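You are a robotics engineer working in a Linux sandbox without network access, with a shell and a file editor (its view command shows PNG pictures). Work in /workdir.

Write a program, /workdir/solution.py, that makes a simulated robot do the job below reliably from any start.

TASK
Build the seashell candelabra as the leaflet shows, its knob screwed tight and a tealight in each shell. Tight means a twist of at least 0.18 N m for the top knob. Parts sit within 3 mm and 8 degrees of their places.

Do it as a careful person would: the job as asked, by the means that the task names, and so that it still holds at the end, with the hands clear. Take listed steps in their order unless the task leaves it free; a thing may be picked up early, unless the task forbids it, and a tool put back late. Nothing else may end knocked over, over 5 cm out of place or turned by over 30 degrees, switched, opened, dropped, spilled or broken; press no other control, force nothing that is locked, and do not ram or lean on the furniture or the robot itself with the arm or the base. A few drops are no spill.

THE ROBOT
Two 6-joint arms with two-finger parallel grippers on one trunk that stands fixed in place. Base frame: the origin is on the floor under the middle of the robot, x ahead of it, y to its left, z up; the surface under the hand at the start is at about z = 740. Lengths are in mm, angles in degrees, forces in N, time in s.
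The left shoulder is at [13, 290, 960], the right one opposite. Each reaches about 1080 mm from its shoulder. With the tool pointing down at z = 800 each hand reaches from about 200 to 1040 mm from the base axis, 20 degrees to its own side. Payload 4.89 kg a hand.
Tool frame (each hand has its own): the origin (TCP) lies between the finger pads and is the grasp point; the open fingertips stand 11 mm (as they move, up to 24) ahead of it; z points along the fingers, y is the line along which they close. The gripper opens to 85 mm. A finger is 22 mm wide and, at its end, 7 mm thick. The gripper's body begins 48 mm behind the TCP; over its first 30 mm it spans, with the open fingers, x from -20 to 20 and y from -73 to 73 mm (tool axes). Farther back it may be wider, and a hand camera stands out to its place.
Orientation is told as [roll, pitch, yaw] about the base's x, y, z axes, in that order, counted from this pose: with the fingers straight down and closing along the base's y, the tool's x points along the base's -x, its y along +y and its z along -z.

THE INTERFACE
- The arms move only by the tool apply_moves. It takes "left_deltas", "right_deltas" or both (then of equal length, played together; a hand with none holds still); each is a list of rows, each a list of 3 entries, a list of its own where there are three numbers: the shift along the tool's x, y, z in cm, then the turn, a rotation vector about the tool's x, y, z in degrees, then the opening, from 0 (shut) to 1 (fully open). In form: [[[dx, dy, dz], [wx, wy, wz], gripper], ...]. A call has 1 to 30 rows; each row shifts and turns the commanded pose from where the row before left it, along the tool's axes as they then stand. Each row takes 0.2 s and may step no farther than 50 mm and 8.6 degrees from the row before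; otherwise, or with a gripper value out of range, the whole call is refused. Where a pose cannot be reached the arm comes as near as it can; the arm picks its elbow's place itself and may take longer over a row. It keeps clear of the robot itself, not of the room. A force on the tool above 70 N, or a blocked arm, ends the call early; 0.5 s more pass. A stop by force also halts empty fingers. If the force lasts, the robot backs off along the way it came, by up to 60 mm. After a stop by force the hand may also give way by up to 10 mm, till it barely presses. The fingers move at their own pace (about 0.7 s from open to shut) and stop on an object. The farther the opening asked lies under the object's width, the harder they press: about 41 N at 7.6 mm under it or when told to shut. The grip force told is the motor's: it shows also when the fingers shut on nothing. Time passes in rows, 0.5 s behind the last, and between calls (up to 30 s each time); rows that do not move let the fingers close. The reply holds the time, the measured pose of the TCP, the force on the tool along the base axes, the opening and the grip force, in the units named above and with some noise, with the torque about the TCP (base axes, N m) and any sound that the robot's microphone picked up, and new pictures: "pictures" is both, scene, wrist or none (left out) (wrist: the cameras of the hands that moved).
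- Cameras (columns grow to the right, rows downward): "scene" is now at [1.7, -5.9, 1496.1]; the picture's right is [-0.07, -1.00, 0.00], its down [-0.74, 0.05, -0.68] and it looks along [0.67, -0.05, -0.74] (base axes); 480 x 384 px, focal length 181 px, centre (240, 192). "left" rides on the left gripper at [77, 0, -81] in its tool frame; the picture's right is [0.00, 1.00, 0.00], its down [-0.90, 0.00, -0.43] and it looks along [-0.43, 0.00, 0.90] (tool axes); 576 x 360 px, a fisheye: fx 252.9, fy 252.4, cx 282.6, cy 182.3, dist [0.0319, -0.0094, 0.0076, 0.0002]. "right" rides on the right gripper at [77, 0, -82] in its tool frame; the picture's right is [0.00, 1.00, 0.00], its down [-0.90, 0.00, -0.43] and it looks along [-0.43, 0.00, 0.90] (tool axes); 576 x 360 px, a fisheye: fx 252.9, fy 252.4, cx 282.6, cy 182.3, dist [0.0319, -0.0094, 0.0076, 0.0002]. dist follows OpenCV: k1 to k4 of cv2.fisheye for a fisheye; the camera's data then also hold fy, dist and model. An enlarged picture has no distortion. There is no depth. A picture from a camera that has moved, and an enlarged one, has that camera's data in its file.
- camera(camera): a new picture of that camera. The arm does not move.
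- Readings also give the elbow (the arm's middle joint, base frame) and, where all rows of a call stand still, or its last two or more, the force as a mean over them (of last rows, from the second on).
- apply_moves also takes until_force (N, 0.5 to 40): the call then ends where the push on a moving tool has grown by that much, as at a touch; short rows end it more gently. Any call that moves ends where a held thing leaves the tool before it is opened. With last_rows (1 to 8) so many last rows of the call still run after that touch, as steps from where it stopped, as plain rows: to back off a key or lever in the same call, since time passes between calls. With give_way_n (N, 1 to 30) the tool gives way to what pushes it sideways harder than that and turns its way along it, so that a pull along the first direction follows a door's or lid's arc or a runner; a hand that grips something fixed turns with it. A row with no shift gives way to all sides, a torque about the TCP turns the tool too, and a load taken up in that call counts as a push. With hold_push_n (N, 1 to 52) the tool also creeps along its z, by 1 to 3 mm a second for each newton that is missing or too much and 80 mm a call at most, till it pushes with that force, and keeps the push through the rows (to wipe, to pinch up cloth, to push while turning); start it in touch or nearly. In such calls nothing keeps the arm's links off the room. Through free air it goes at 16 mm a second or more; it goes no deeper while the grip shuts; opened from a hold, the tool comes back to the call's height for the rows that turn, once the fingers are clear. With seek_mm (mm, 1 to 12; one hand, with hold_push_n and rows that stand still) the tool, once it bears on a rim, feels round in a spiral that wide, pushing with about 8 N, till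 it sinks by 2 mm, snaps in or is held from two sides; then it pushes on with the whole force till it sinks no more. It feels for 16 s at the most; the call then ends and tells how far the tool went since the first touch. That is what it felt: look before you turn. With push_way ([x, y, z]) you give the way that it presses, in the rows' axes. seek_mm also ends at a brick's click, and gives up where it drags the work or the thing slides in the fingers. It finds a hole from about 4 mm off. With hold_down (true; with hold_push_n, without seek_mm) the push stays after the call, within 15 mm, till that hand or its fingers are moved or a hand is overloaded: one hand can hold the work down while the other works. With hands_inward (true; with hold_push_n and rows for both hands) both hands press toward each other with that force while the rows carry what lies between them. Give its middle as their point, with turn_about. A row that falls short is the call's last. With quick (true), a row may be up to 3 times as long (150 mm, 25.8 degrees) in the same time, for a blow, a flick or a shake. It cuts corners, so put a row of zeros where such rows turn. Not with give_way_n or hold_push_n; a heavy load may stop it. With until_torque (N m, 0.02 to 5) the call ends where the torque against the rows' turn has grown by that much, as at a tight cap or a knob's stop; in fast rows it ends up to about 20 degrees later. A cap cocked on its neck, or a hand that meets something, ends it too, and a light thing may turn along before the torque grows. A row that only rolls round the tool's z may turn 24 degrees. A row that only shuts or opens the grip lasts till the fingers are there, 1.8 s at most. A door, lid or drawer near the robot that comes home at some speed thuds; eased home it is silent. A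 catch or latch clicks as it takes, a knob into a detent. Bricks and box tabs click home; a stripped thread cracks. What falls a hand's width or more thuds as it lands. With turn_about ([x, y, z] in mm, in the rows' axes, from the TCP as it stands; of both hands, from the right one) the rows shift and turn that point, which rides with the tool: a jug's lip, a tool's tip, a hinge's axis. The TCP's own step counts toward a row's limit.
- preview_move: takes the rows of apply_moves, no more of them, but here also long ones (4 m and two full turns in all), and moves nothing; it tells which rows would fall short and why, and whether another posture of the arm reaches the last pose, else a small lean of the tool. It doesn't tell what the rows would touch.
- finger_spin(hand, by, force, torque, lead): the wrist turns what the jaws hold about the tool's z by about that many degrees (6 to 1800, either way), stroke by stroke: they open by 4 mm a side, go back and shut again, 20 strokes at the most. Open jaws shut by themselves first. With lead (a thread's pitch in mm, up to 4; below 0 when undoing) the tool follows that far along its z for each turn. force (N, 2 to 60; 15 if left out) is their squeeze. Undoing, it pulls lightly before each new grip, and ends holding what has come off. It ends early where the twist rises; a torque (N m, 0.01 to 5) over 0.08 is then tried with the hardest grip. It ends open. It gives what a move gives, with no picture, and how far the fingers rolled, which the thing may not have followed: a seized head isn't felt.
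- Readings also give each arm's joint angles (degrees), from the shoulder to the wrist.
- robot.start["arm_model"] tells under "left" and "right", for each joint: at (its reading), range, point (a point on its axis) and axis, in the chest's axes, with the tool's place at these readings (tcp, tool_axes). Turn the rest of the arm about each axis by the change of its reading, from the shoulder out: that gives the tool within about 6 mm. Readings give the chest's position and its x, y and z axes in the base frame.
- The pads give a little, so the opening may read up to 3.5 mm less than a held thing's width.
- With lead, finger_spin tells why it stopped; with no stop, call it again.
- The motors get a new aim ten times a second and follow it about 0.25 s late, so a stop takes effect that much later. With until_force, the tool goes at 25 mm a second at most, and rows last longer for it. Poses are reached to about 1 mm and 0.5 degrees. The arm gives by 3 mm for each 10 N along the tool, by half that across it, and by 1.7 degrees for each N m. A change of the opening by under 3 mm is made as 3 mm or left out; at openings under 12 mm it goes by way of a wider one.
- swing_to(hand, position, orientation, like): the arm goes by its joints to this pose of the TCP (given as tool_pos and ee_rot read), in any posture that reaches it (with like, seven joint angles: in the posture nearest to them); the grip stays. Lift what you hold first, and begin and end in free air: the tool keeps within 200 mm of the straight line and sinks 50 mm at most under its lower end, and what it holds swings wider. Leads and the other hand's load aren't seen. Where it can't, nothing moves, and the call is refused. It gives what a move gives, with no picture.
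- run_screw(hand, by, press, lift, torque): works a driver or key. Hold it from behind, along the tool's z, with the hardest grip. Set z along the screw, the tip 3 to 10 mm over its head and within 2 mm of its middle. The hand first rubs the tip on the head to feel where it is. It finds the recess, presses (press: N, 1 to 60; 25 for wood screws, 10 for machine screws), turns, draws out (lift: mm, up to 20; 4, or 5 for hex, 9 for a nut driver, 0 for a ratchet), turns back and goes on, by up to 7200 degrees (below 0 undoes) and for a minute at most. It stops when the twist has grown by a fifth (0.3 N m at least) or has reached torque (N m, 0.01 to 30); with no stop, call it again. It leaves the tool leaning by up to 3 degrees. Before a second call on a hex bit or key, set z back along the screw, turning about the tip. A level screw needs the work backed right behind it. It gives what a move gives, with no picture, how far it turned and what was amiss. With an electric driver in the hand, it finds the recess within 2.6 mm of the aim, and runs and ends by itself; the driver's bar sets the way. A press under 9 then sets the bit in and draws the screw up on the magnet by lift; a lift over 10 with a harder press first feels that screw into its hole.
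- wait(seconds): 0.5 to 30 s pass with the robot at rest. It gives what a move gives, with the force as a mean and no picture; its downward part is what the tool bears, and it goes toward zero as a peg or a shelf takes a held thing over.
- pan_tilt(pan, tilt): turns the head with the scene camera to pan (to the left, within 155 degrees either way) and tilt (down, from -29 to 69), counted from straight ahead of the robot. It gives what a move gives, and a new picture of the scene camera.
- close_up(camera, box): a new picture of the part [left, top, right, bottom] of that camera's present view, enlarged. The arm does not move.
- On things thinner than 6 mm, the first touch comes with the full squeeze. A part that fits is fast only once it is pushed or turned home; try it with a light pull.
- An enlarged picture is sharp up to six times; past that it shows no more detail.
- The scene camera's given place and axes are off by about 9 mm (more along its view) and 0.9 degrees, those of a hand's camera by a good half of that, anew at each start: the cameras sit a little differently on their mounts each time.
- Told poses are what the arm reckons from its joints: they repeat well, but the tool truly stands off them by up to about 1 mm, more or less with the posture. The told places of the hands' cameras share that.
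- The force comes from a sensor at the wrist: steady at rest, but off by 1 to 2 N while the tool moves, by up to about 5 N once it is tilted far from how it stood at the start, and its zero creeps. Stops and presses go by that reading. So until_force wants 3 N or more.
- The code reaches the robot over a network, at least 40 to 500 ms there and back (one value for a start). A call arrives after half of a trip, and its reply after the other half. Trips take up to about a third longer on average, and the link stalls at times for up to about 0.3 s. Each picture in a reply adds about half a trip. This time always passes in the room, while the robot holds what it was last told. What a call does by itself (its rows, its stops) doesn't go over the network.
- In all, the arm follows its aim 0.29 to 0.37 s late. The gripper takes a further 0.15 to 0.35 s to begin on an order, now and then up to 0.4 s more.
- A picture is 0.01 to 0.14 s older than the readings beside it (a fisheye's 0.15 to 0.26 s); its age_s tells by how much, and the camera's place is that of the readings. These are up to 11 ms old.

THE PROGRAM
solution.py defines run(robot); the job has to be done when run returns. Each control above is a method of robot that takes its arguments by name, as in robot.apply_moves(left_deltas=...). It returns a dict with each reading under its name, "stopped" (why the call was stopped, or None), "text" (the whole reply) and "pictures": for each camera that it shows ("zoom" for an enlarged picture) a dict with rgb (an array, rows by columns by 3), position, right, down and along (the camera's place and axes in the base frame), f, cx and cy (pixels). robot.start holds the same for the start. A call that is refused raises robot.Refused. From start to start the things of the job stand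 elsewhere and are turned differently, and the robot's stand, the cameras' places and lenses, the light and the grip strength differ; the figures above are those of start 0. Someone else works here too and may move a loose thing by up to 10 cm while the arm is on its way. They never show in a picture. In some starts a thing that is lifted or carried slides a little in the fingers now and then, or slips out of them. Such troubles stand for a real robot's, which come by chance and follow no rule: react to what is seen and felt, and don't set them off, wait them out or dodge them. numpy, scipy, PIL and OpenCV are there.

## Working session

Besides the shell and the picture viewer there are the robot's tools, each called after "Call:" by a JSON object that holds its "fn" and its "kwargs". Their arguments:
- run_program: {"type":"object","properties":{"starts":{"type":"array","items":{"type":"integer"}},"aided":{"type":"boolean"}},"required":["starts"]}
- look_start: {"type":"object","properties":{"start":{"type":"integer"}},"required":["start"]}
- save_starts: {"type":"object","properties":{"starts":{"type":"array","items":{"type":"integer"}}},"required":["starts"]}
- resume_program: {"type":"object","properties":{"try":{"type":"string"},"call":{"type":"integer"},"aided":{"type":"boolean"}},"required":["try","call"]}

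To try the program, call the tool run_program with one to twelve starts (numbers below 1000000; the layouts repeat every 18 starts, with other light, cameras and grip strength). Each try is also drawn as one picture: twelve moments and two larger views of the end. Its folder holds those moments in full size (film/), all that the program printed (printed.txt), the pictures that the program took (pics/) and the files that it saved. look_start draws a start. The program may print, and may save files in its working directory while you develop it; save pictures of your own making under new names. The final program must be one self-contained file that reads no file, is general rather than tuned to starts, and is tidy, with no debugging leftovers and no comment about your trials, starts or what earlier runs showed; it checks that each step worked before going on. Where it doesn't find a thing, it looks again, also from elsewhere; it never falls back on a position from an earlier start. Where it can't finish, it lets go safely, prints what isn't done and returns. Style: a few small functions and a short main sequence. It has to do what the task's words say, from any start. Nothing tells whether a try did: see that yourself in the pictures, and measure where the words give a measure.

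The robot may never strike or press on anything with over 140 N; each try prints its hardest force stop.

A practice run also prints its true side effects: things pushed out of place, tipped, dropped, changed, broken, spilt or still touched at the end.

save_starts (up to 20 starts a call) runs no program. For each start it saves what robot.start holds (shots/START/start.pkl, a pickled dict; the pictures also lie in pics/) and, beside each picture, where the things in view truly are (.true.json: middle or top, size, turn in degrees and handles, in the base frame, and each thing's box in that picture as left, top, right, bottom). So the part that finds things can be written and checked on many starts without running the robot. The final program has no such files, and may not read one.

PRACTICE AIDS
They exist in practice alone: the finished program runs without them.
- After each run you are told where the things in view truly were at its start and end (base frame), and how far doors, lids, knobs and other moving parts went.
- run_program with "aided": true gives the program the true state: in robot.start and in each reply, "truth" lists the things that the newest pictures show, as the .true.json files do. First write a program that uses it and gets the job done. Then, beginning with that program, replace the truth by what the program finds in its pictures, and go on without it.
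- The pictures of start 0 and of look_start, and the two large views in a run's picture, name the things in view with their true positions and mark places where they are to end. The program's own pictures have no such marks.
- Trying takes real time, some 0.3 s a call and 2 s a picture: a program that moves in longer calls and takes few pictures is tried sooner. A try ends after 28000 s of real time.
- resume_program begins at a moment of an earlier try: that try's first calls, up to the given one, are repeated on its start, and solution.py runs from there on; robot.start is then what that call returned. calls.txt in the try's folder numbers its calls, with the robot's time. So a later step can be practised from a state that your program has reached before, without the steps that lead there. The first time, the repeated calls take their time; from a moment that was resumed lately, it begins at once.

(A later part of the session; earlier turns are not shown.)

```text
[ 972|1727]   load 0.67>0.65  d [0.1 1.  0.3] pitch -3.0 
[ 972|1728]   base 0.76 d [0.5 0.8] -0.1 | err [-0.2  0.3  0. ] yaw 0 tilt 0
[ 986|1765]   ease side [-0.4  0.3] 9.0[0,0,1]! 9.0[0,0,3] 9.0[0,0,5] 9.0[0,0,7] 9.0[-1,0,9] 9.0[-1,0,12]
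[ 989|1771]   load 0.65>0.64  d [0.1 0.9 0.5] pitch -3.0 
[ 989|1771]   base 0.76 d [0.2 0.6] -0.0 | err [-0.3  0.4  0. ] yaw 0 tilt 0
[1002|1808]   ease side [-0.3 -0.1] 8.8[0,0,2]! 8.8[0,0,3] 8.8[0,0,5] 8.8[0,0,7] 8.8[0,0,9] 8.8[-1,0,12]
[1006|1814]   load 0.66>0.66  d [0.1 0.7 0.7] pitch -3.0 
[1006|1814]   base 0.77 d [0.1 0.3] -0.0 | err [-0.3  0.4  0. ] yaw 0 tilt 0
[1019|1850]   ease side [0.  0.7] 8.8[0,0,1]! 8.8[0,0,3] 8.8[0,0,5] 8.8[0,1,7] 8.8[0,1,9] 8.8[0,1,12]
[1022|1856]   load 0.68>0.68  d [-0.1 -0.6  1.1] pitch 0.0 
[1022|1856]   base 0.78 d [0.2 0.2] -0.0 | err [-0.2  0.3  0. ] yaw 0 tilt 0
[1036|1894]   ease side [0.2 0.1] 9.0[-1,0,2]! 9.0[0,0,4] 9.0[0,0,6] 9.0[-1,0,7] 9.0[-1,0,9] 9.0[-1,1,12]
[1039|1900]   load 0.67>0.66  d [0.1 1.1 0.4] pitch -3.0 
[1039|1900]   base 0.77 d [0.  0.2] -0.0 | err [-0.3  0.4  0. ] yaw 0 tilt 0
[1053|1936]   ease side [-0.5  0.3] 8.9! 8.9[0,0,3] 8.9[0,0,5] 8.9[0,0,7] 8.9[0,0,8] 8.9[-1,0,12]
fitting the knob: it does not go into its seat
[1077|1961]   ease side [ 0.3 -0.1] 4.3[-1,1,4] 4.3[-1,1,7] 4.3[1,1,9] 4.3[-2,-1,11] 4.3[1,1,11] 4.3[1,1,11] 4.3[0,-1,13]
[1077|1961]   knob at 4.27807971591119
[1085|1972]   base 0.58 d [-2.4  3.5] 0.1 | err [-1.  -0.8  0. ] yaw 0 tilt 0
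[1085|1983] survey: missing []
[1085|1984] step 8 knob at [580.5  38.7] left (0, 0) tilt 0 cost 0.0 
[1102|1992]   locate knob 0.63 d [2.3 0.3 0. ] -0.0 
[1112|1999]    ! apply_moves stopped in row 5 (left hand): the held thing left the tool; the commanded pose is now the measured one 
fitting the knob: the left hand was stopped on its way up: stopped in row 5 (left hand): the held thing left the tool; the commanded pose is now the measured one
[1116|2008]   base 0.58 d [-2.3  3.5] -0.0 | err [-1.  -0.8  0. ] yaw 0 tilt 0
[1116|2019] survey: missing []
[1116|2019] step 8 knob at [559.3  65.7] left (0, 0) tilt 0 cost 0.0 
[1133|2027]   locate knob 0.50 d [ 5.9 -1.9  0. ] -0.0 
fitting the knob: the fingers did not close on it
fitting the knob failed. Not fitted: knob, purple shell, orange shell, pink shell, white shell, tealight, tealight, tealight, tealight.
[1149|2038] END built 8

start 6: the program ran to its end; ended at 966 s after 309 calls; force stops 0; side effects: cd light3 is still touched; picture: runs/018_start6/film.png
truly, at the start (base frame, mm): candelabra base middle [635.0, -25.0, 826.0], turned -96.0 degrees; spacer bead middle [834.0, 212.0, 750.0], turned 7.0 degrees; driftwood arm middle [652.0, 314.0, 751.0], turned 58.0 degrees; shell dish middle [550.0, -221.0, 750.0], turned 88.0 degrees; tealight middle [694.0, -518.0, 748.0], turned 90.0 degrees; spacer bead middle [736.0, 295.0, 750.0], turned 122.0 degrees; driftwood arm middle [1042.0, 362.0, 751.0], turned -1.0 degrees; shell dish middle [803.0, -321.0, 750.0], turned 146.0 degrees; tealight middle [705.0, -184.0, 748.0], turned -22.0 degrees; spacer bead middle [802.0, 295.0, 750.0], turned 74.0 degrees; driftwood arm middle [600.0, 200.0, 751.0], turned 167.0 degrees; shell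 dish middle [642.0, -421.0, 750.0], turned 8.0 degrees; tealight middle [789.0, -479.0, 748.0], turned 169.0 degrees; spacer bead middle [572.0, 265.0, 750.0], turned 121.0 degrees; driftwood arm middle [805.0, 69.0, 751.0], turned 77.0 degrees; shell dish middle [837.0, -220.0, 750.0], turned -12.0 degrees
truly, at the end (base frame, mm): candelabra base middle [635.0, -25.0, 826.0], turned -96.0 degrees; spacer bead middle [635.0, -24.0, 772.0], turned 2.0 degrees; driftwood arm middle [677.0, -29.0, 863.0], turned -7.0 degrees; shell dish middle [549.0, -15.0, 807.0], turned 174.0 degrees; tealight middle [717.0, -34.0, 888.0], turned 173.0 degrees; spacer bead middle [635.0, -25.0, 842.0], turned -155.0 degrees; driftwood arm middle [640.0, 17.0, 898.0], turned 83.0 degrees; shell dish middle [626.0, -111.0, 842.0], turned -96.0 degrees; tealight middle [552.0, -15.0, 818.0], turned -28.0 degrees; spacer bead middle [635.0, -25.0, 877.0], turned 67.0 degrees; driftwood arm middle [594.0, -20.0, 793.0], turned 174.0 degrees; shell dish middle [721.0, -35.0, 877.0], turned -7.0 degrees; tealight middle [626.0, -108.0, 853.0], turned -137.0 degrees; spacer bead middle [635.0, -25.0, 807.0], turned 115.0 degrees; driftwood arm middle [631.0, -66.0, 828.0], turned -96.0 degrees; shell dish middle [645.0, 61.0, 912.0], turned 84.0 degrees
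|1376]   took, opening 37.6
[ 867|1386]   load 0.66>0.66  d [ 0.2 -0.  -0.2] pitch -0.2 | err [0.7 0.5 0.3] yaw 23 tilt 0
[ 867|1386]   locate purple shell 0.78 d [1.2 0.6 0. ] 0.3 | err [0.6 0.1 0. ] yaw 0 tilt 0
[ 874|1397]   ease side [0.2 0. ] 0.4!
[ 879|1405]   locate tealight 0.74 d [0.  0.2 0. ] -0.0 | err [ 0.4 -0.   0. ] yaw -158 tilt 0
[ 879|1406] step 14 tealight at [ 789.2 -477.7] right (0, 330) tilt 20 cost 1.2 
[ 885|1411]   locate tealight 0.63 d [-0.4 -1.1  0. ] -0.0 | err [-0.2  0.1  0. ] yaw -169 tilt 0
[ 896|1420]   took, opening 37.6
[ 899|1426]   load 0.55>0.65  d [ 3.1  1.3 -0.7] pitch -2.7 | err [-0.6  0.1  0.2] yaw -168 tilt 1
[ 899|1426]   locate orange shell 0.81 d [0.6 1.2 0. ] 0.5 | err [0.3 0.1 0. ] yaw 0 tilt 0
[ 907|1438]   ease side [-0.2 -0.3] 0.1!
[ 912|1446]   locate tealight 0.78 d [0.5 1.  0. ] 0.0 | err [1.1 0.8 0. ] yaw 41 tilt 0
[ 912|1448] step 15 tealight at [ 695.  -517.7] right (0, 285) tilt 20 cost 1.5 
[ 917|1453]   locate tealight 0.70 d [-1.2 -1.7  0. ] 0.0 | err [-0.2 -1.4  0. ] yaw -90 tilt 0
[ 929|1463]   took, opening 37.6
[ 933|1469]   load 0.53>0.59  d [ 2.5  0.4 -1. ] pitch -2.7 | err [ 1.   0.9 -0.1] yaw -90 tilt 0
[ 933|1470]   locate pink shell 0.86 d [-1.   0.4  0. ] -0.6 | err [0.2 0.3 0. ] yaw 0 tilt 0
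[ 941|1482]   ease side [0.3 0.3] 0.2[0,0,1]!
[ 945|1490]   locate tealight 0.74 d [-0.2  0.2  0. ] -0.0 | err [ 1.2 -0.1  0. ] yaw -180 tilt 0
[ 945|1491] step 16 tealight at [1045.6 -336.1] right (0, 45) tilt 30 cost 8.4 
[ 955|1498]   locate tealight 0.57 d [ 1. -0.  0.] -0.0 | err [ 329.6 -302.2 -140. ] yaw -173 tilt 0
[ 966|1508]   took, opening 37.3
fitting the tealight: there is no free way for the arm
fitting the tealight: there is no free way for the arm
fitting the tealight: there is no free way for the arm
fitting the tealight: there is no free way for the arm
fitting the tealight: there is no free way for the arm
fitting the tealight: there is no free way for the arm
fitting the tealight: there is no free way for the arm
fitting the tealight failed. Not fitted: tealight.
clearing the hands: there is no free way for the arm
clearing the hands: there is no free way for the arm
clearing the hands: there is no free way for the arm
clearing the hands: there is no free way for the arm
clearing the hands: there is no free way for the arm
clearing the hands: there is no free way for the arm
clearing the hands: there is no free way for the arm
clearing the hands failed.
[ 966|1511] END built 16

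start 7: the program ran to its end; ended at 827 s after 320 calls; force stops 0; side effects: none; picture: runs/018_start7/film.png
truly, at the start (base frame, mm): candelabra base middle [394.0, -36.0, 826.0], turned 91.0 degrees; spacer bead middle [601.0, 203.0, 750.0], turned -52.0 degrees; driftwood arm middle [705.0, 203.0, 751.0], turned 63.0 degrees; shell dish middle [408.0, -179.0, 750.0], turned -100.0 degrees; tealight middle [869.0, -455.0, 748.0], turned 82.0 degrees; spacer bead middle [731.0, 401.0, 750.0], turned -39.0 degrees; driftwood arm middle [560.0, 331.0, 751.0], turned 140.0 degrees; shell dish middle [729.0, -410.0, 750.0], turned 175.0 degrees; tealight middle [549.0, -474.0, 748.0], turned -152.0 degrees; spacer bead middle [627.0, 88.0, 750.0], turned 46.0 degrees; driftwood arm middle [669.0, -104.0, 751.0], turned -47.0 degrees; shell dish middle [915.0, -334.0, 750.0], turned -179.0 degrees; tealight middle [559.0, -240.0, 748.0], turned -170.0 degrees; spacer bead middle [523.0, 119.0, 750.0], turned -109.0 degrees; driftwood arm middle [724.0, 326.0, 751.0], turned -11.0 degrees; shell dish middle [435.0, -313.0, 750.0], turned 154.0 degrees
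truly, at the end (base frame, mm): candelabra base middle [394.0, -35.0, 826.0], turned 91.0 degrees; spacer bead middle [395.0, -35.0, 807.0], turned -51.0 degrees; driftwood arm middle [396.0, -77.0, 828.0], turned -88.0 degrees; shell dish middle [307.0, -37.0, 807.0], turned -180.0 degrees; tealight middle [869.0, -455.0, 748.0], turned 82.0 degrees; spacer bead middle [394.0, -36.0, 877.0], turned -39.0 degrees; driftwood arm middle [352.0, -36.0, 793.0], turned -179.0 degrees; shell dish middle [397.0, -123.0, 842.0], turned -88.0 degrees; tealight middle [549.0, -474.0, 748.0], turned -152.0 degrees; spacer bead middle [394.0, -36.0, 772.0], turned 46.0 degrees; driftwood arm middle [393.0, 6.0, 898.0], turned 91.0 degrees; shell dish middle [915.0, -334.0, 750.0], turned -179.0 degrees; tealight middle [559.0, -240.0, 748.0], turned -170.0 degrees; spacer bead middle [395.0, -35.0, 842.0], turned -33.0 degrees; driftwood arm middle [436.0, -34.0, 863.0], turned 2.0 degrees; shell dish middle [435.0, -313.0, 750.0], turned 154.0 degrees
2,-1,14] 7.3[0,2,14] 7.3[0,-1,14]
[ 682|1168]   load 0.74>0.75 SLID d [ 0.6  1.6 -1.5] pitch -1.1 | err [ 1.6  2.4 -0.3] yaw -1 tilt 4
[ 682|1168]   locate arm 0.68 d [ 0.1 -0.1  0. ] -0.0 | err [ 1.1 -1.3  0. ] yaw -1 tilt 0
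[ 695|1189]   ease side [-0.1  0.2] 5.8! 5.8[-1,0,3] 5.8[1,0,5] 5.8[-2,0,9] 5.8[0,0,8] 5.8[-1,-1,13]
[ 698|1194]   load 0.73>0.73  d [ 0.3  0.7 -0.6] pitch -0.4 | err [ 1.1  2.5 -0.1] yaw -1 tilt 4
[ 698|1194]   locate arm 0.69 d [-0.3  0.   0. ] -0.0 | err [ 0.8 -2.3  0. ] yaw -1 tilt 0
[ 712|1215]   ease side [ 0.4 -0.5] 5.9! 6.0[0,0,3] 6.0[0,0,6] 6.0[-1,0,8] 6.0[-2,-1,13] 6.0[0,-1,13]
[ 715|1220]   load 0.73>0.72  d [ 0.3  1.  -0.8] pitch -0.6 | err [0.9 2.1 0.2] yaw -1 tilt 4
[ 715|1220]   locate arm 0.67 d [ 0.1 -0.1  0. ] 0.0 | err [ 0.9 -2.4  0. ] yaw -1 tilt 0
[ 727|1240]   ease side [ 0.3 -0.3] 5.6! 5.6[0,0,3] 5.6[-1,0,6] 5.6[-1,-1,8] 5.6[0,1,13]
[ 730|1245]   load 0.75>0.73  d [ 0.3  0.7 -0.7] pitch -0.4 | err [1.3 2.2 0.6] yaw -1 tilt 4
[ 730|1245]   locate arm 0.67 d [0.1 0.  0. ] -0.0 | err [ 0.9 -2.4  0. ] yaw -1 tilt 0
[ 750|1285]   ease side [0.1 2.3] 5.7! 5.7[0,0,3] 5.7[-1,-1,6] 5.7[-1,-1,8] 4.1[-2,-1,13] 3.5[1,4,7] 2.8[-1,3,7] -1.1[2,4,1] -1.3 -1.5[0,0,1]!
[ 754|1290]   locate orange shell 0.83 d [0.2 1.2 0. ] 1.4 | err [ 0.6 -0.5  0. ] yaw -0 tilt 0
fitting the pink shell: there is no free way for the arm
[ 757|1300]   base 0.72 d [-0.9 -0.6] 0.7 | err [-0.1 -0.7  0. ] yaw 0 tilt 0
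[ 757|1313] survey: missing []
fitting the pink shell: there is no free way for the arm
[ 757|1325]   base 0.72 d [-0.9 -0.6] 0.0 | err [-0.1 -0.7  0. ] yaw 0 tilt 0
[ 757|1339] survey: missing []
fitting the pink shell: there is no free way for the arm
[ 757|1351]   base 0.72 d [-0.9 -0.6] -0.0 | err [-0.1 -0.7  0. ] yaw 0 tilt 0
[ 757|1364] survey: missing []
fitting the pink shell: there is no free way for the arm
[ 757|1377]   base 0.72 d [-0.9 -0.6] -0.0 | err [-0.1 -0.7  0. ] yaw 0 tilt 0
[ 757|1391] survey: missing []
fitting the pink shell: there is no free way for the arm
[ 757|1405]   base 0.72 d [-0.9 -0.6] 0.0 | err [-0.1 -0.7  0. ] yaw 0 tilt 0
[ 757|1419] survey: missing []
fitting the pink shell: there is no free way for the arm
[ 757|1432]   base 0.72 d [-0.9 -0.6] -0.0 | err [-0.1 -0.7  0. ] yaw 0 tilt 0
[ 757|1449] survey: missing []
fitting the pink shell: there is no free way for the arm
fitting the pink shell failed. Not fitted: pink shell, white shell, tealight, tealight, tealight, tealight.
[ 757|1450] END built 11

start 8: the program ran to its end; ended at 904 s after 317 calls; force stops 0; side effects: none; picture: runs/018_start8/film.png
truly, at the start (base frame, mm): candelabra base middle [605.0, -13.0, 826.0], turned -87.0 degrees; spacer bead middle [548.0, 111.0, 750.0], turned 70.0 degrees; driftwood arm middle [469.0, 94.0, 751.0], turned 79.0 degrees; shell dish middle [465.0, -46.0, 750.0], turned 110.0 degrees; tealight middle [697.0, -358.0, 748.0], turned -51.0 degrees; spacer bead middle [779.0, 302.0, 750.0], turned -55.0 degrees; driftwood arm middle [625.0, 250.0, 751.0], turned -152.0 degrees; shell dish middle [679.0, -203.0, 750.0], turned -82.0 degrees; tealight middle [827.0, -275.0, 748.0], turned 135.0 degrees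; spacer bead middle [487.0, 246.0, 750.0], turned 40.0 degrees; driftwood arm middle [786.0, 243.0, 751.0], turned -6.0 degrees; shell dish middle [551.0, -183.0, 750.0], turned 56.0 degrees; tealight middle [930.0, -428.0, 748.0], turned -148.0 degrees; spacer bead middle [572.0, 422.0, 750.0], turned -19.0 degrees; driftwood arm middle [882.0, 342.0, 751.0], turned -169.0 degrees; shell dish middle [488.0, -272.0, 750.0], turned -87.0 degrees
truly, at the end (base frame, mm): candelabra base middle [605.0, -13.0, 826.0], turned -87.0 degrees; spacer bead middle [605.0, -13.0, 842.0], turned -168.0 degrees; driftwood arm middle [647.0, -12.0, 863.0], turned 2.0 degrees; shell dish middle [518.0, -17.0, 807.0], turned -179.0 degrees; tealight middle [697.0, -358.0, 748.0], turned -51.0 degrees; spacer bead middle [605.0, -13.0, 877.0], turned -114.0 degrees; driftwood arm middle [607.0, -55.0, 828.0], turned -88.0 degrees; shell dish middle [609.0, -100.0, 842.0], turned -88.0 degrees; tealight middle [827.0, -275.0, 748.0], turned 135.0 degrees; spacer bead middle [604.0, -13.0, 772.0], turned 42.0 degrees; driftwood arm middle [603.0, 29.0, 898.0], turned 92.0 degrees; shell dish middle [692.0, -10.0, 877.0], turned 3.0 degrees; tealight middle [930.0, -428.0, 748.0], turned -148.0 degrees; spacer bead middle [605.0, -13.0, 807.0], turned -14.0 degrees; driftwood arm middle [563.0, -15.0, 793.0], turned -178.0 degrees; shell dish middle [488.0, -272.0, 750.0], turned -87.0 degrees
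ght (0, 180) tilt 0 cost 0.7 
[ 732|1222]   locate orange shell 0.79 d [-0.2  0.5  0. ] 0.1 | err [-0.3  1.2  0. ] yaw 1 tilt 0
[ 743|1229]   took, opening 56.4
[ 745|1232]   load 0.72>0.74 SLID d [-0.   0.5 -1. ] pitch -1.0 | err [-0.4  1.9 -0.5] yaw 1 tilt 1
[ 745|1232]   locate arm 0.71 d [-0.3  0.4  0. ] -0.0 | err [-0.4 -0.2  0. ] yaw 1 tilt 0
[ 756|1253]   ease side [-1.2  0.7] 5.8[0,1,1]! 5.3[0,2,2] 5.3[-1,2,2] -0.8[0,1,1]!
[ 760|1257]   locate orange shell 0.78 d [0.1 1.  0. ] -0.3 | err [-0.3  0.5  0. ] yaw 0 tilt 0
[ 767|1263]   locate pink shell 0.72 d [ 0.2 -0.3  0. ] 25.8 | err [ 0.1 -0.1  0. ] yaw -0 tilt 0
[ 767|1263] step 11 pink shell at [ 549.6 -185.5] left (0, 0) tilt 0 cost 0.4 
[ 776|1270]   locate pink shell 0.78 d [-0.2 -0.5  0. ] 0.3 | err [-0.1 -0.6  0. ] yaw 0 tilt 0
[ 787|1278]   took, opening 56.4
[ 794|1286]   load 0.74>0.76 SLID d [ 0.9  0.  -0.7] pitch -0.1 | err [ 1.3  0.1 -0.9] yaw 0 tilt 0
[ 794|1286]   locate arm 0.67 d [-0.3 -0.9  0. ] -0.0 | err [ 0.2 -0.2  0. ] yaw 1 tilt 0
[ 801|1296]   ease side [ 0.  -0.4] -0.7!
[ 805|1302]   locate pink shell 0.74 d [-0.5 -0.5  0. ] 0.6 | err [-0.1 -0.7  0. ] yaw 0 tilt 0
[ 813|1310]   locate white shell 0.37 d [-0.1 -0.9  0. ] 102.6 | err [0.4 0.5 0. ] yaw -0 tilt 0
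fitting the white shell: it does not lie where it was seen
[ 817|1320]   base 0.69 d [-2.8 -0. ] 0.2 | err [-0.7  0.4  0. ] yaw -0 tilt 0
[ 817|1332] survey: missing []
[ 834|1343]   locate white shell 0.15 d [-1.1 13.6  0. ] -47.6 | err [  51.6   98.9 -127. ] yaw 29 tilt 0
fitting the white shell: it does not lie where it was seen
[ 840|1354]   base 0.69 d [-2.8 -0. ] -0.0 | err [-0.7  0.4  0. ] yaw -0 tilt 0
[ 840|1368] survey: missing []
fitting the white shell: it lies out of reach
[ 840|1381]   base 0.69 d [-2.8 -0. ] -0.0 | err [-0.7  0.4  0. ] yaw -0 tilt 0
[ 840|1394] survey: missing []
fitting the white shell: it lies out of reach
[ 840|1408]   base 0.69 d [-2.8 -0. ] 0.0 | err [-0.7  0.4  0. ] yaw -0 tilt 0
[ 840|1423] survey: missing []
fitting the white shell: it lies out of reach
[ 840|1436]   base 0.69 d [-2.9 -0. ] 0.0 | err [-0.7  0.4  0. ] yaw -0 tilt 0
[ 840|1455] survey: missing []
fitting the white shell: it lies out of reach
[ 840|1468]   base 0.69 d [-2.8 -0. ] 0.0 | err [-0.7  0.4  0. ] yaw -0 tilt 0
[ 840|1482] survey: missing []
fitting the white shell: it lies out of reach
fitting the white shell failed. Not fitted: white shell, tealight, tealight, tealight, tealight.
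[ 840|1482] END built 12

start 9: the program ran to its end; ended at 662 s after 326 calls; force stops 0; side effects: none; picture: runs/018_start9/film.png
truly, at the start (base frame, mm): candelabra base middle [654.0, -16.0, 826.0], turned 176.0 degrees; spacer bead middle [664.0, 379.0, 750.0], turned 32.0 degrees; driftwood arm middle [416.0, 190.0, 751.0], turned 79.0 degrees; shell dish middle [723.0, -186.0, 750.0], turned -16.0 degrees; tealight middle [495.0, -148.0, 748.0], turned -9.0 degrees; spacer bead middle [598.0, 296.0, 750.0], turned -68.0 degrees; driftwood arm middle [552.0, 201.0, 751.0], turned 91.0 degrees; shell dish middle [469.0, 74.0, 750.0], turned 173.0 degrees; tealight middle [616.0, -424.0, 748.0], turned 132.0 degrees; spacer bead middle [538.0, 108.0, 750.0], turned 163.0 degrees; driftwood arm middle [843.0, 285.0, 751.0], turned 112.0 degrees; shell dish middle [449.0, -320.0, 750.0], turned -151.0 degrees; tealight middle [611.0, -338.0, 748.0], turned -106.0 degrees; spacer bead middle [714.0, 206.0, 750.0], turned -131.0 degrees; driftwood arm middle [744.0, 118.0, 751.0], turned -22.0 degrees; shell dish middle [470.0, -18.0, 750.0], turned -130.0 degrees
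truly, at the end (base frame, mm): candelabra base middle [653.0, -16.0, 826.0], turned 176.0 degrees; spacer bead middle [653.0, -17.0, 772.0], turned 29.0 degrees; driftwood arm middle [651.0, -58.0, 828.0], turned -93.0 degrees; shell dish middle [723.0, -186.0, 750.0], turned -16.0 degrees; tealight middle [495.0, -148.0, 748.0], turned -9.0 degrees; spacer bead middle [654.0, -16.0, 807.0], turned -74.0 degrees; driftwood arm middle [611.0, -14.0, 793.0], turned 176.0 degrees; shell dish middle [469.0, 74.0, 750.0], turned 173.0 degrees; tealight middle [616.0, -424.0, 748.0], turned 132.0 degrees; spacer bead middle [654.0, -16.0, 842.0], turned -112.0 degrees; driftwood arm middle [656.0, 26.0, 894.0], turned 86.0 degrees; shell dish middle [449.0, -320.0, 750.0], turned -151.0 degrees; tealight middle [611.0, -338.0, 748.0], turned -106.0 degrees; spacer bead middle [654.0, -17.0, 877.0], turned -135.0 degrees; driftwood arm middle [695.0, -18.0, 862.0], turned -3.0 degrees; shell dish middle [470.0, -18.0, 750.0], turned -130.0 degrees
83.1] left (-7, 0) tilt 0 cost 0.5 
[ 514| 896]   locate arm 0.79 d [-0.6  2.8  0. ] 180.0 | err [-0.9  0.9  0. ] yaw -0 tilt 0
[ 514| 896] step 7 arm at [842.1 285.9] left (-7, 180) tilt 0 cost 0.5 
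[ 516| 900]   locate arm 0.76 d [-0.1 -0.5  0. ] -0.0 | err [-0.9  0.3  0. ] yaw -0 tilt 0
[ 526| 910]   took, opening 16.0
[ 533| 921]   load 0.66>0.68 SLID d [0.1 0.9 1.3] pitch 0.4 | err [-0.7  1.4  1.6] yaw -0 tilt 1
[ 533| 921]   base 0.44 d [ 0.2 -0.9] -0.0 | err [ 0.  -0.9  0. ] yaw 0 tilt 0
[ 548| 952]   ease side [-0.4  1.1] 8.8! 8.5[-1,1,2] 7.4 3.6 0.6!
[ 552| 957]   locate arm 0.55 d [0.3 1.4 0. ] 0.0 | err [-0.1  1.6 13. ] yaw 0 tilt 8
[ 552| 957] step 8 knob at [767.7 -10.7] left (0, 225) tilt 30 cost 14.6 restage [580. 160.]
fitting the knob: there is no free way for the arm
[ 556| 964]   base 0.63 d [7.6 0.1] 0.1 | err [ 0.3 -0.8  0. ] yaw 0 tilt 0
[ 556| 972] survey: missing ['knob']
[ 570| 979] step 8 knob at [771.7 -17.3] left (0, 225) tilt 30 cost 11.1 restage [460. -40.]
fitting the knob: there is no free way for the arm
[ 573| 985]   base 0.63 d [7.6 0.1] 0.0 | err [ 0.3 -0.8  0. ] yaw 0 tilt 0
[ 573| 995] survey: missing ['knob']
[ 587|1001] step 8 knob at [772.3 -15.9] left (0, 225) tilt 30 cost 11.4 restage [460. -40.]
fitting the knob: there is no free way for the arm
[ 591|1008]   base 0.62 d [7.6 0.1] 0.0 | err [ 0.3 -0.8  0. ] yaw 1 tilt 0
[ 591|1017] survey: missing ['knob']
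[ 605|1024] step 8 knob at [776.3 -10.1] left (0, 240) tilt 30 cost 6.0 restage [460. -40.]
fitting the knob: there is no free way for the arm
[ 609|1031]   base 0.63 d [7.6 0.1] -0.0 | err [ 0.3 -0.8  0. ] yaw 1 tilt 0
[ 609|1040] survey: missing ['knob']
[ 623|1047] step 8 knob at [774.3 -14.9] left (0, 240) tilt 30 cost 11.0 restage [460. -40.]
fitting the knob: there is no free way for the arm
[ 627|1053]   base 0.63 d [7.6 0.1] -0.0 | err [ 0.3 -0.8  0. ] yaw 1 tilt 0
[ 627|1062] survey: missing ['knob']
[ 640|1068] step 8 knob at [772.3 -16.7] left (0, 225) tilt 30 cost 11.2 restage [460. -40.]
fitting the knob: there is no free way for the arm
[ 644|1075]   base 0.63 d [7.6 0.1] -0.0 | err [ 0.3 -0.8  0. ] yaw 0 tilt 0
[ 644|1084] survey: missing ['knob']
[ 658|1091] step 8 knob at [772.3 -16.7] left (0, 225) tilt 30 cost 11.2 restage [460. -40.]
fitting the knob: there is no free way for the arm
fitting the knob failed. Not fitted: knob, purple shell, orange shell, pink shell, white shell, tealight, tealight, tealight, tealight.
[ 662|1093] END built 8

start 10: the program ran to its end; ended at 1088 s after 338 calls; force stops 0; side effects: none; picture: runs/018_start10/film.png
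truly, at the start (base frame, mm): candelabra base middle [726.0, -73.0, 826.0], turned 78.0 degrees; spacer bead middle [848.0, 13.0, 750.0], turned 97.0 degrees; driftwood arm middle [646.0, 362.0, 751.0], turned -104.0 degrees; shell dish middle [967.0, -351.0, 750.0], turned 141.0 degrees; tealight middle [604.0, -438.0, 748.0], turned -57.0 degrees; spacer bead middle [922.0, 357.0, 750.0], turned 137.0 degrees; driftwood arm middle [818.0, 138.0, 751.0], turned 51.0 degrees; shell dish middle [635.0, -236.0, 750.0], turned 40.0 degrees; tealight middle [687.0, -440.0, 748.0], turned 174.0 degrees; driftwood arm middle [642.0, 214.0, 751.0], turned -19.0 degrees; shell dish middle [740.0, -234.0, 750.0], turned 9.0 degrees; tealight middle [866.0, -519.0, 748.0], turned -3.0 degrees; spacer bead middle [900.0, 270.0, 750.0], turned 81.0 degrees; driftwood arm middle [817.0, 340.0, 751.0], turned -60.0 degrees; shell dish middle [776.0, -347.0, 750.0], turned 149.0 degrees; tealight middle [812.0, -430.0, 748.0], turned 174.0 degrees
truly, at the end (base frame, mm): candelabra base middle [726.0, -72.0, 826.0], turned 78.0 degrees; spacer bead middle [725.0, -73.0, 877.0], turned 85.0 degrees; driftwood arm middle [685.0, -63.0, 793.0], turned 168.0 degrees; shell dish middle [641.0, -54.0, 807.0], turned 168.0 degrees; tealight middle [643.0, -53.0, 818.0], turned -68.0 degrees; spacer bead middle [726.0, -72.0, 842.0], turned 34.0 degrees; driftwood arm middle [734.0, -31.0, 898.0], turned 77.0 degrees; shell dish middle [707.0, -157.0, 842.0], turned -102.0 degrees; tealight middle [808.0, -90.0, 888.0], turned 176.0 degrees; driftwood arm middle [767.0, -81.0, 863.0], turned -12.0 degrees; shell dish middle [811.0, -91.0, 877.0], turned -12.0 degrees; tealight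 middle [743.0, 11.0, 923.0], turned 76.0 degrees; spacer bead middle [726.0, -73.0, 772.0], turned 68.0 degrees; driftwood arm middle [717.0, -113.0, 828.0], turned -102.0 degrees; shell dish middle [744.0, 13.0, 912.0], turned 79.0 degrees; tealight middle [708.0, -155.0, 853.0], turned -152.0 degrees
0.80 SLID d [-0.4 -2.  -0.4] pitch 1.9 | err [ 0.1 -0.5  0.8] yaw -2 tilt 3
[ 926|1468]   locate arm 0.65 d [0.2 0.1 0. ] 0.0 | err [0.4 0.7 0. ] yaw 1 tilt 0
[ 940|1501]   ease side [ 0.2 -1.5] 5.4! 5.8[0,-3,2] 5.4[0,-1,2] -0.3!
[ 945|1509]   locate white shell 0.75 d [-0.1 -0.7  0. ] 0.9 | err [-0.2  0.3  0. ] yaw -0 tilt 0
[ 945|1510] step 13 tealight at [ 604.3 -438.1] right (0, 0) tilt 0 cost 0.0 
[ 951|1515]   locate tealight 0.61 d [0.1 0.3 0. ] 0.0 | err [0.4 0.2 0. ] yaw 57 tilt 0
[ 964|1525]   took, opening 37.1
[ 967|1531]   load 0.66>0.67  d [-0.  0.  0.] pitch -0.1 | err [0.7 0.2 0.2] yaw 57 tilt 0
[ 967|1531]   locate purple shell 0.68 d [1.1 0.6 0. ] 0.6 | err [0.1 0.6 0. ] yaw 0 tilt 0
[ 976|1543]   ease side [-0.5 -0.1] 0.6!
[ 981|1550]   locate tealight 0.69 d [0.3 0.9 0. ] -0.0 | err [ 1.1 -0.   0. ] yaw -123 tilt 0
[ 981|1551] step 14 tealight at [ 812.5 -430.9] right (0, 0) tilt 0 cost 0.0 
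[ 987|1556]   locate tealight 0.66 d [-0.3  0.7  0. ] 0.0 | err [ 0.3 -0.2  0. ] yaw -174 tilt 0
[ 999|1566]   took, opening 37.7
[1002|1571]   load 0.58>0.65  d [ 0.9  0.6 -0.6] pitch -2.9 | err [  64.5 -103.   102.5] yaw 102 tilt 0
[1002|1571]   locate orange shell 0.74 d [1.  1.7 0. ] 1.1 | err [0.6 0.2 0. ] yaw 1 tilt 0
[1010|1583]   ease side [0.2 0. ] 0.3!
[1015|1590]   locate tealight 0.81 d [ 0.5 -0.1  0. ] -0.0 | err [  65.6 -101.1   35. ] yaw -32 tilt 0
[1015|1591] step 15 tealight at [ 687.1 -440.9] right (0, 0) tilt 0 cost 0.1 
[1019|1594]   locate tealight 0.65 d [-0.   0.6  0. ] 0.0 | err [ 0.1 -0.3  0. ] yaw -174 tilt 0
[1031|1604]   took, opening 37.7
[1035|1610]   load 0.62>0.62  d [ 0.  -0.   0.4] pitch -0.2 | err [0.4 1.1 0.6] yaw -174 tilt 0
[1035|1610]   locate pink shell 0.77 d [-1.1  0.3  0. ] -0.5 | err [-0.6  0.4  0. ] yaw -1 tilt 0
[1043|1621]   ease side [0.9 0. ] 0.1!
[1048|1628]   locate tealight 0.78 d [0.9 0.4 0. ] 0.0 | err [0.6 0.4 0. ] yaw 171 tilt 0
[1048|1628] step 16 tealight at [ 866.9 -519.5] right (0, 270) tilt 20 cost 1.9 
[1053|1633]   locate tealight 0.71 d [-0.6  0.5  0. ] 0.0 | err [0.3 0.1 0. ] yaw 3 tilt 0
[1065|1642]   took, opening 37.7
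[1070|1648]   load 0.55>0.60  d [ 1.4 -0.3  0.3] pitch -2.8 | err [ 0.7 -0.3 -0. ] yaw 3 tilt 0
[1070|1648]   locate white shell 0.78 d [ 0.2 -0.9  0. ] 1.7 | err [0.1 0.1 0. ] yaw 1 tilt 0
[1078|1660]   ease side [0.2 0.1] -0.0!
[1083|1667]   locate tealight 0.70 d [0.4 0.6 0. ] 0.0 | err [ 1.  -0.1  0. ] yaw 4 tilt 0
The candelabra is built.
[1088|1670] END built 17

start 11: the program ran to its end; ended at 952 s after 359 calls; force stops 0; side effects: none; picture: runs/018_start11/film.png
truly, at the start (base frame, mm): candelabra base middle [790.0, 55.0, 826.0], turned -23.0 degrees; spacer bead middle [558.0, 295.0, 750.0], turned -11.0 degrees; driftwood arm middle [997.0, 294.0, 751.0], turned -97.0 degrees; shell dish middle [864.0, -115.0, 750.0], turned -67.0 degrees; tealight middle [703.0, -386.0, 748.0], turned 123.0 degrees; spacer bead middle [631.0, 354.0, 750.0], turned -174.0 degrees; driftwood arm middle [709.0, 284.0, 751.0], turned -159.0 degrees; shell dish middle [487.0, -263.0, 750.0], turned 63.0 degrees; tealight middle [788.0, -227.0, 748.0], turned 139.0 degrees; spacer bead middle [751.0, 209.0, 750.0], turned -151.0 degrees; driftwood arm middle [869.0, 256.0, 751.0], turned -82.0 degrees; shell dish middle [502.0, -79.0, 750.0], turned -163.0 degrees; tealight middle [701.0, -220.0, 748.0], turned -32.0 degrees; spacer bead middle [793.0, 367.0, 750.0], turned 30.0 degrees; driftwood arm middle [627.0, 136.0, 751.0], turned -123.0 degrees; shell dish middle [680.0, -98.0, 750.0], turned 78.0 degrees
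truly, at the end (base frame, mm): candelabra base middle [714.0, 29.0, 826.0], turned -21.0 degrees; spacer bead middle [713.0, 28.0, 877.0], turned -34.0 degrees; driftwood arm middle [729.0, 68.0, 898.0], turned 69.0 degrees; shell dish middle [632.0, 60.0, 807.0], turned 160.0 degrees; tealight middle [703.0, -386.0, 748.0], turned 123.0 degrees; spacer bead middle [714.0, 29.0, 842.0], turned -104.0 degrees; driftwood arm middle [675.0, 44.0, 793.0], turned 159.0 degrees; shell dish middle [683.0, -53.0, 842.0], turned -110.0 degrees; tealight middle [788.0, -227.0, 748.0], turned 139.0 degrees; spacer bead middle [714.0, 29.0, 772.0], turned -172.0 degrees; driftwood arm middle [699.0, -11.0, 828.0], turned -111.0 degrees; shell dish middle [795.0, -2.0, 877.0], turned -21.0 degrees; tealight middle [701.0, -220.0, 748.0], turned -32.0 degrees; spacer bead middle [714.0, 28.0, 807.0], turned 9.0 degrees; driftwood arm middle [753.0, 14.0, 863.0], turned -20.0 degrees; shell dish middle [680.0, -98.0, 750.0], turned 78.0 degrees
 at [ 485.1 -264.9] left (0, 180) tilt 0 cost 0.8 
[ 791|1297]   locate orange shell 0.79 d [-0.3 -1.1  0. ] -0.1 | err [-0.9 -0.5  0. ] yaw 0 tilt 0
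[ 802|1306]   took, opening 56.4
[ 808|1315]   load 0.79>0.79  d [0.1 0.2 0.1] pitch -0.3 | err [-0.1 -0.5  0.2] yaw -1 tilt 0
[ 808|1315]   locate arm 0.68 d [ 1.1 -1.3  0. ] 0.0 | err [ 0.  -1.2  0. ] yaw 0 tilt 0
[ 819|1341]   ease side [0.6 1. ] 5.4[0,1,1]! 5.1[0,1,2] 5.1[0,2,2] 0.0[0,1,1]!
[ 823|1347]   locate orange shell 0.79 d [0.1 1.1 0. ] -0.1 | err [ 0.1 -0.6  0. ] yaw -1 tilt 0
[ 827|1353]   locate pink shell 0.75 d [ 1.1 -0.9  0. ] -2.6 | err [-0.1 -0.7  0. ] yaw 0 tilt 0
[ 827|1353] step 11 pink shell at [504.6 -78.9] right (0, 180) tilt 0 cost 0.1 
[ 836|1361]   locate pink shell 0.70 d [-0.3  0.5  0. ] -0.1 | err [-0.4 -0.2  0. ] yaw 0 tilt 0
[ 846|1371]   took, opening 56.4
[ 853|1380]   load 0.70>0.71 SLID d [-0.7  0.3 -0.4] pitch -0.6 | err [-1.3  1.1 -0. ] yaw -1 tilt 0
[ 853|1380]   locate arm 0.73 d [1.  0.8 0. ] -0.0 | err [0.7 0.6 0. ] yaw -1 tilt 0
[ 870|1425]   ease side [-1.8  0. ] 6.1! 6.2[-4,-1,3] 6.0[-2,-1,4] 5.4[-3,-1,5] 4.7[-3,-1,6] -0.1[-1,2,1] -0.3[-1,1,1] -0.6[0,0,1]!
[ 874|1430]   locate pink shell 0.76 d [-1.5  0.2  0. ] 0.3 | err [-0.5  0.8  0. ] yaw 1 tilt 0
fitting the white shell: there is no free way for the arm
[ 880|1442]   base 0.69 d [-2.2  1.8] -0.3 | err [-1.5  0.3  0. ] yaw 0 tilt 0
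[ 880|1461] survey: missing []
fitting the white shell: it lies out of reach
[ 880|1473]   base 0.69 d [-2.2  1.8] -0.0 | err [-1.5  0.2  0. ] yaw 0 tilt 0
[ 880|1486] survey: missing []
fitting the white shell: it lies out of reach
[ 880|1497]   base 0.69 d [-2.2  1.8] -0.0 | err [-1.5  0.3  0. ] yaw 0 tilt 0
[ 880|1509] survey: missing []
[ 920|1518]   locate white shell 0.15 d [-2.5 13.1  0. ] -130.3 | err [ 108.4  144.2 -127. ] yaw -159 tilt 0
fitting the white shell: it does not lie where it was seen
[ 926|1529]   base 0.69 d [-2.2  1.8] 0.0 | err [-1.5  0.2  0. ] yaw 0 tilt 0
[ 926|1539] survey: missing []
fitting the white shell: it lies out of reach
[ 926|1549]   base 0.69 d [-2.2  1.8] -0.0 | err [-1.5  0.2  0. ] yaw 0 tilt 0
[ 926|1558] survey: missing []
fitting the white shell: it lies out of reach
[ 926|1567]   base 0.69 d [-2.2  1.8] 0.0 | err [-1.5  0.2  0. ] yaw 0 tilt 0
[ 926|1576] survey: missing []
fitting the white shell: it lies out of reach
fitting the white shell failed. Not fitted: white shell, tealight, tealight, tealight, tealight.
[ 926|1576] END built 12

start 12: the program ran to its end; ended at 1058 s after 369 calls; force stops 0; side effects: none; picture: runs/018_start12/film.png
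truly, at the start (base frame, mm): candelabra base middle [742.0, -121.0, 826.0], turned 164.0 degrees; spacer bead middle [701.0, 488.0, 750.0], turned -11.0 degrees; driftwood arm middle [514.0, 145.0, 751.0], turned -23.0 degrees; shell dish middle [621.0, -321.0, 750.0], turned 82.0 degrees; tealight middle [611.0, -499.0, 748.0], turned -65.0 degrees; spacer bead middle [771.0, 212.0, 750.0], turned 179.0 degrees; driftwood arm middle [557.0, 298.0, 751.0], turned -134.0 degrees; shell dish middle [467.0, -56.0, 750.0], turned -55.0 degrees; tealight middle [659.0, -436.0, 748.0], turned -94.0 degrees; spacer bead middle [709.0, 235.0, 750.0], turned 155.0 degrees; driftwood arm middle [755.0, 307.0, 751.0], turned -168.0 degrees; shell dish middle [588.0, 51.0, 750.0], turned 113.0 degrees; tealight middle [797.0, -342.0, 748.0], turned -145.0 degrees; spacer bead middle [900.0, 258.0, 750.0], turned 163.0 degrees; driftwood arm middle [938.0, 360.0, 751.0], turned -49.0 degrees; shell dish middle [981.0, -280.0, 750.0], turned -80.0 degrees
truly, at the end (base frame, mm): candelabra base middle [742.0, -121.0, 826.0], turned 164.0 degrees; spacer bead middle [742.0, -121.0, 842.0], turned -132.0 degrees; driftwood arm middle [782.0, -132.0, 863.0], turned -15.0 degrees; shell dish middle [658.0, -97.0, 807.0], turned 165.0 degrees; tealight middle [764.0, -39.0, 923.0], turned -5.0 degrees; spacer bead middle [742.0, -121.0, 772.0], turned 163.0 degrees; driftwood arm middle [730.0, -161.0, 828.0], turned -106.0 degrees; shell dish middle [718.0, -204.0, 842.0], turned -106.0 degrees; tealight middle [822.0, -144.0, 888.0], turned -50.0 degrees; spacer bead middle [742.0, -121.0, 807.0], turned 140.0 degrees; driftwood arm middle [701.0, -110.0, 793.0], turned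 164.0 degrees; shell dish middle [825.0, -144.0, 877.0], turned -16.0 degrees; tealight middle [661.0, -97.0, 818.0], turned -156.0 degrees; spacer bead middle [741.0, -121.0, 877.0], turned -169.0 degrees; driftwood arm middle [753.0, -80.0, 898.0], turned 74.0 degrees; shell dish middle [765.0, -37.0, 912.0], turned 75.0 degrees
 err [ 0.4 -1.1  0.4] yaw 0 tilt 1
[ 911|1425]   locate arm 0.62 d [-0.3 -0.1  0. ] 0.0 | err [0.1 0.2 0. ] yaw 0 tilt 0
[ 923|1452]   ease side [ 0.  -0.3] 5.4! 5.6[0,-3,2] 5.2[0,-2,2] -0.4[0,-1,1]!
[ 927|1459]   locate white shell 0.82 d [ 0.2 -0.4  0. ] 0.3 | err [0.5 0.4 0. ] yaw -1 tilt 0
[ 927|1462] step 13 tealight at [ 797.9 -342.2] right (0, 0) tilt 0 cost 0.0 
[ 936|1469]   locate tealight 0.67 d [0.2 0.4 0. ] 0.0 | err [1.1 0.2 0. ] yaw 145 tilt 0
[ 946|1479]   took, opening 37.2
[ 953|1489]   load 0.64>0.64  d [ 0.1 -0.  -0. ] pitch -0.2 | err [1.  0.5 0. ] yaw 144 tilt 0
[ 953|1490]   locate purple shell 0.71 d [ 1.  -0.7  0. ] 4.5 | err [ 0.1 -0.3  0. ] yaw 4 tilt 0
[ 960|1501]   ease side [ 0.  -0.1] 0.0!
[ 964|1507]   locate tealight 0.76 d [0.9 0.8 0. ] 0.0 | err [ 0.7 -0.1  0. ] yaw -35 tilt 0
[ 964|1508] step 14 tealight at [ 944.1 -391.6] right (0, 345) tilt 20 cost 1.1 
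[ 971|1514]   locate tealight 0.68 d [-0.7  1.5  0. ] 0.0 | err [284.4  45.9   0. ] yaw 94 tilt 0
[ 982|1523]   took, opening 37.2
[ 984|1528]   load 0.53>0.56  d [ 2.9  0.7 -1.3] pitch -2.7 | err [  57.3 -106.   101.9] yaw -175 tilt 0
[ 984|1528]   locate orange shell 0.83 d [0.1 1.1 0. ] -0.0 | err [ 0.  -0.2  0. ] yaw 0 tilt 0
[ 992|1539]   ease side [ 0.1 -0.3] 0.1!
[ 996|1546]   locate tealight 0.72 d [ 1.1 -0.5  0. ] 0.0 | err [  58.9 -105.    35. ] yaw 50 tilt 0
[ 996|1546] step 15 tealight at [ 657.5 -437. ] right (0, 315) tilt 20 cost 1.3 
[ 999|1550]   locate tealight 0.64 d [1.8 0.6 0. ] -0.0 | err [ 0.4 -0.3  0. ] yaw 94 tilt 0
[1010|1559]   took, opening 37.6
[1013|1563]   load 0.57>0.61  d [ 3.1 -0.1 -1.5] pitch -2.7 | err [0.1 0.  0.1] yaw 95 tilt 0
[1013|1563]   locate pink shell 0.81 d [-1.1  0.4  0. ] 0.1 | err [ 0.  -0.1  0. ] yaw 0 tilt 0
[1020|1573]   ease side [ 0.1 -0.3] 0.6!
[1024|1579]   locate tealight 0.72 d [ 0.8 -0.   0. ] -0.0 | err [1.1 0.6 0. ] yaw 34 tilt 0
[1024|1580] step 16 tealight at [ 610.7 -499.6] right (0, 285) tilt 30 cost 2.0 
[1028|1584]   locate tealight 0.70 d [1.2 0.1 0. ] -0.0 | err [ 0.9 -0.5  0. ] yaw 65 tilt 0
[1038|1593]   took, opening 37.2
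[1043|1600]   load 0.34>0.61 SLID d [ 1.  -0.3 -6.9] pitch -0.1 | err [ 1.8 -0.6  0. ] yaw 64 tilt 0
[1043|1600]   locate white shell 0.73 d [ 0.3 -0.6  0. ] 0.1 | err [0.6 0.2 0. ] yaw -1 tilt 0
[1050|1611]   ease side [-0.6 -0.1] -0.1!
[1054|1616]   locate tealight 0.70 d [-0.3  0.3  0. ] -0.0 | err [ 0.6 -0.3  0. ] yaw 79 tilt 0
The candelabra is built.
[1058|1619] END built 17

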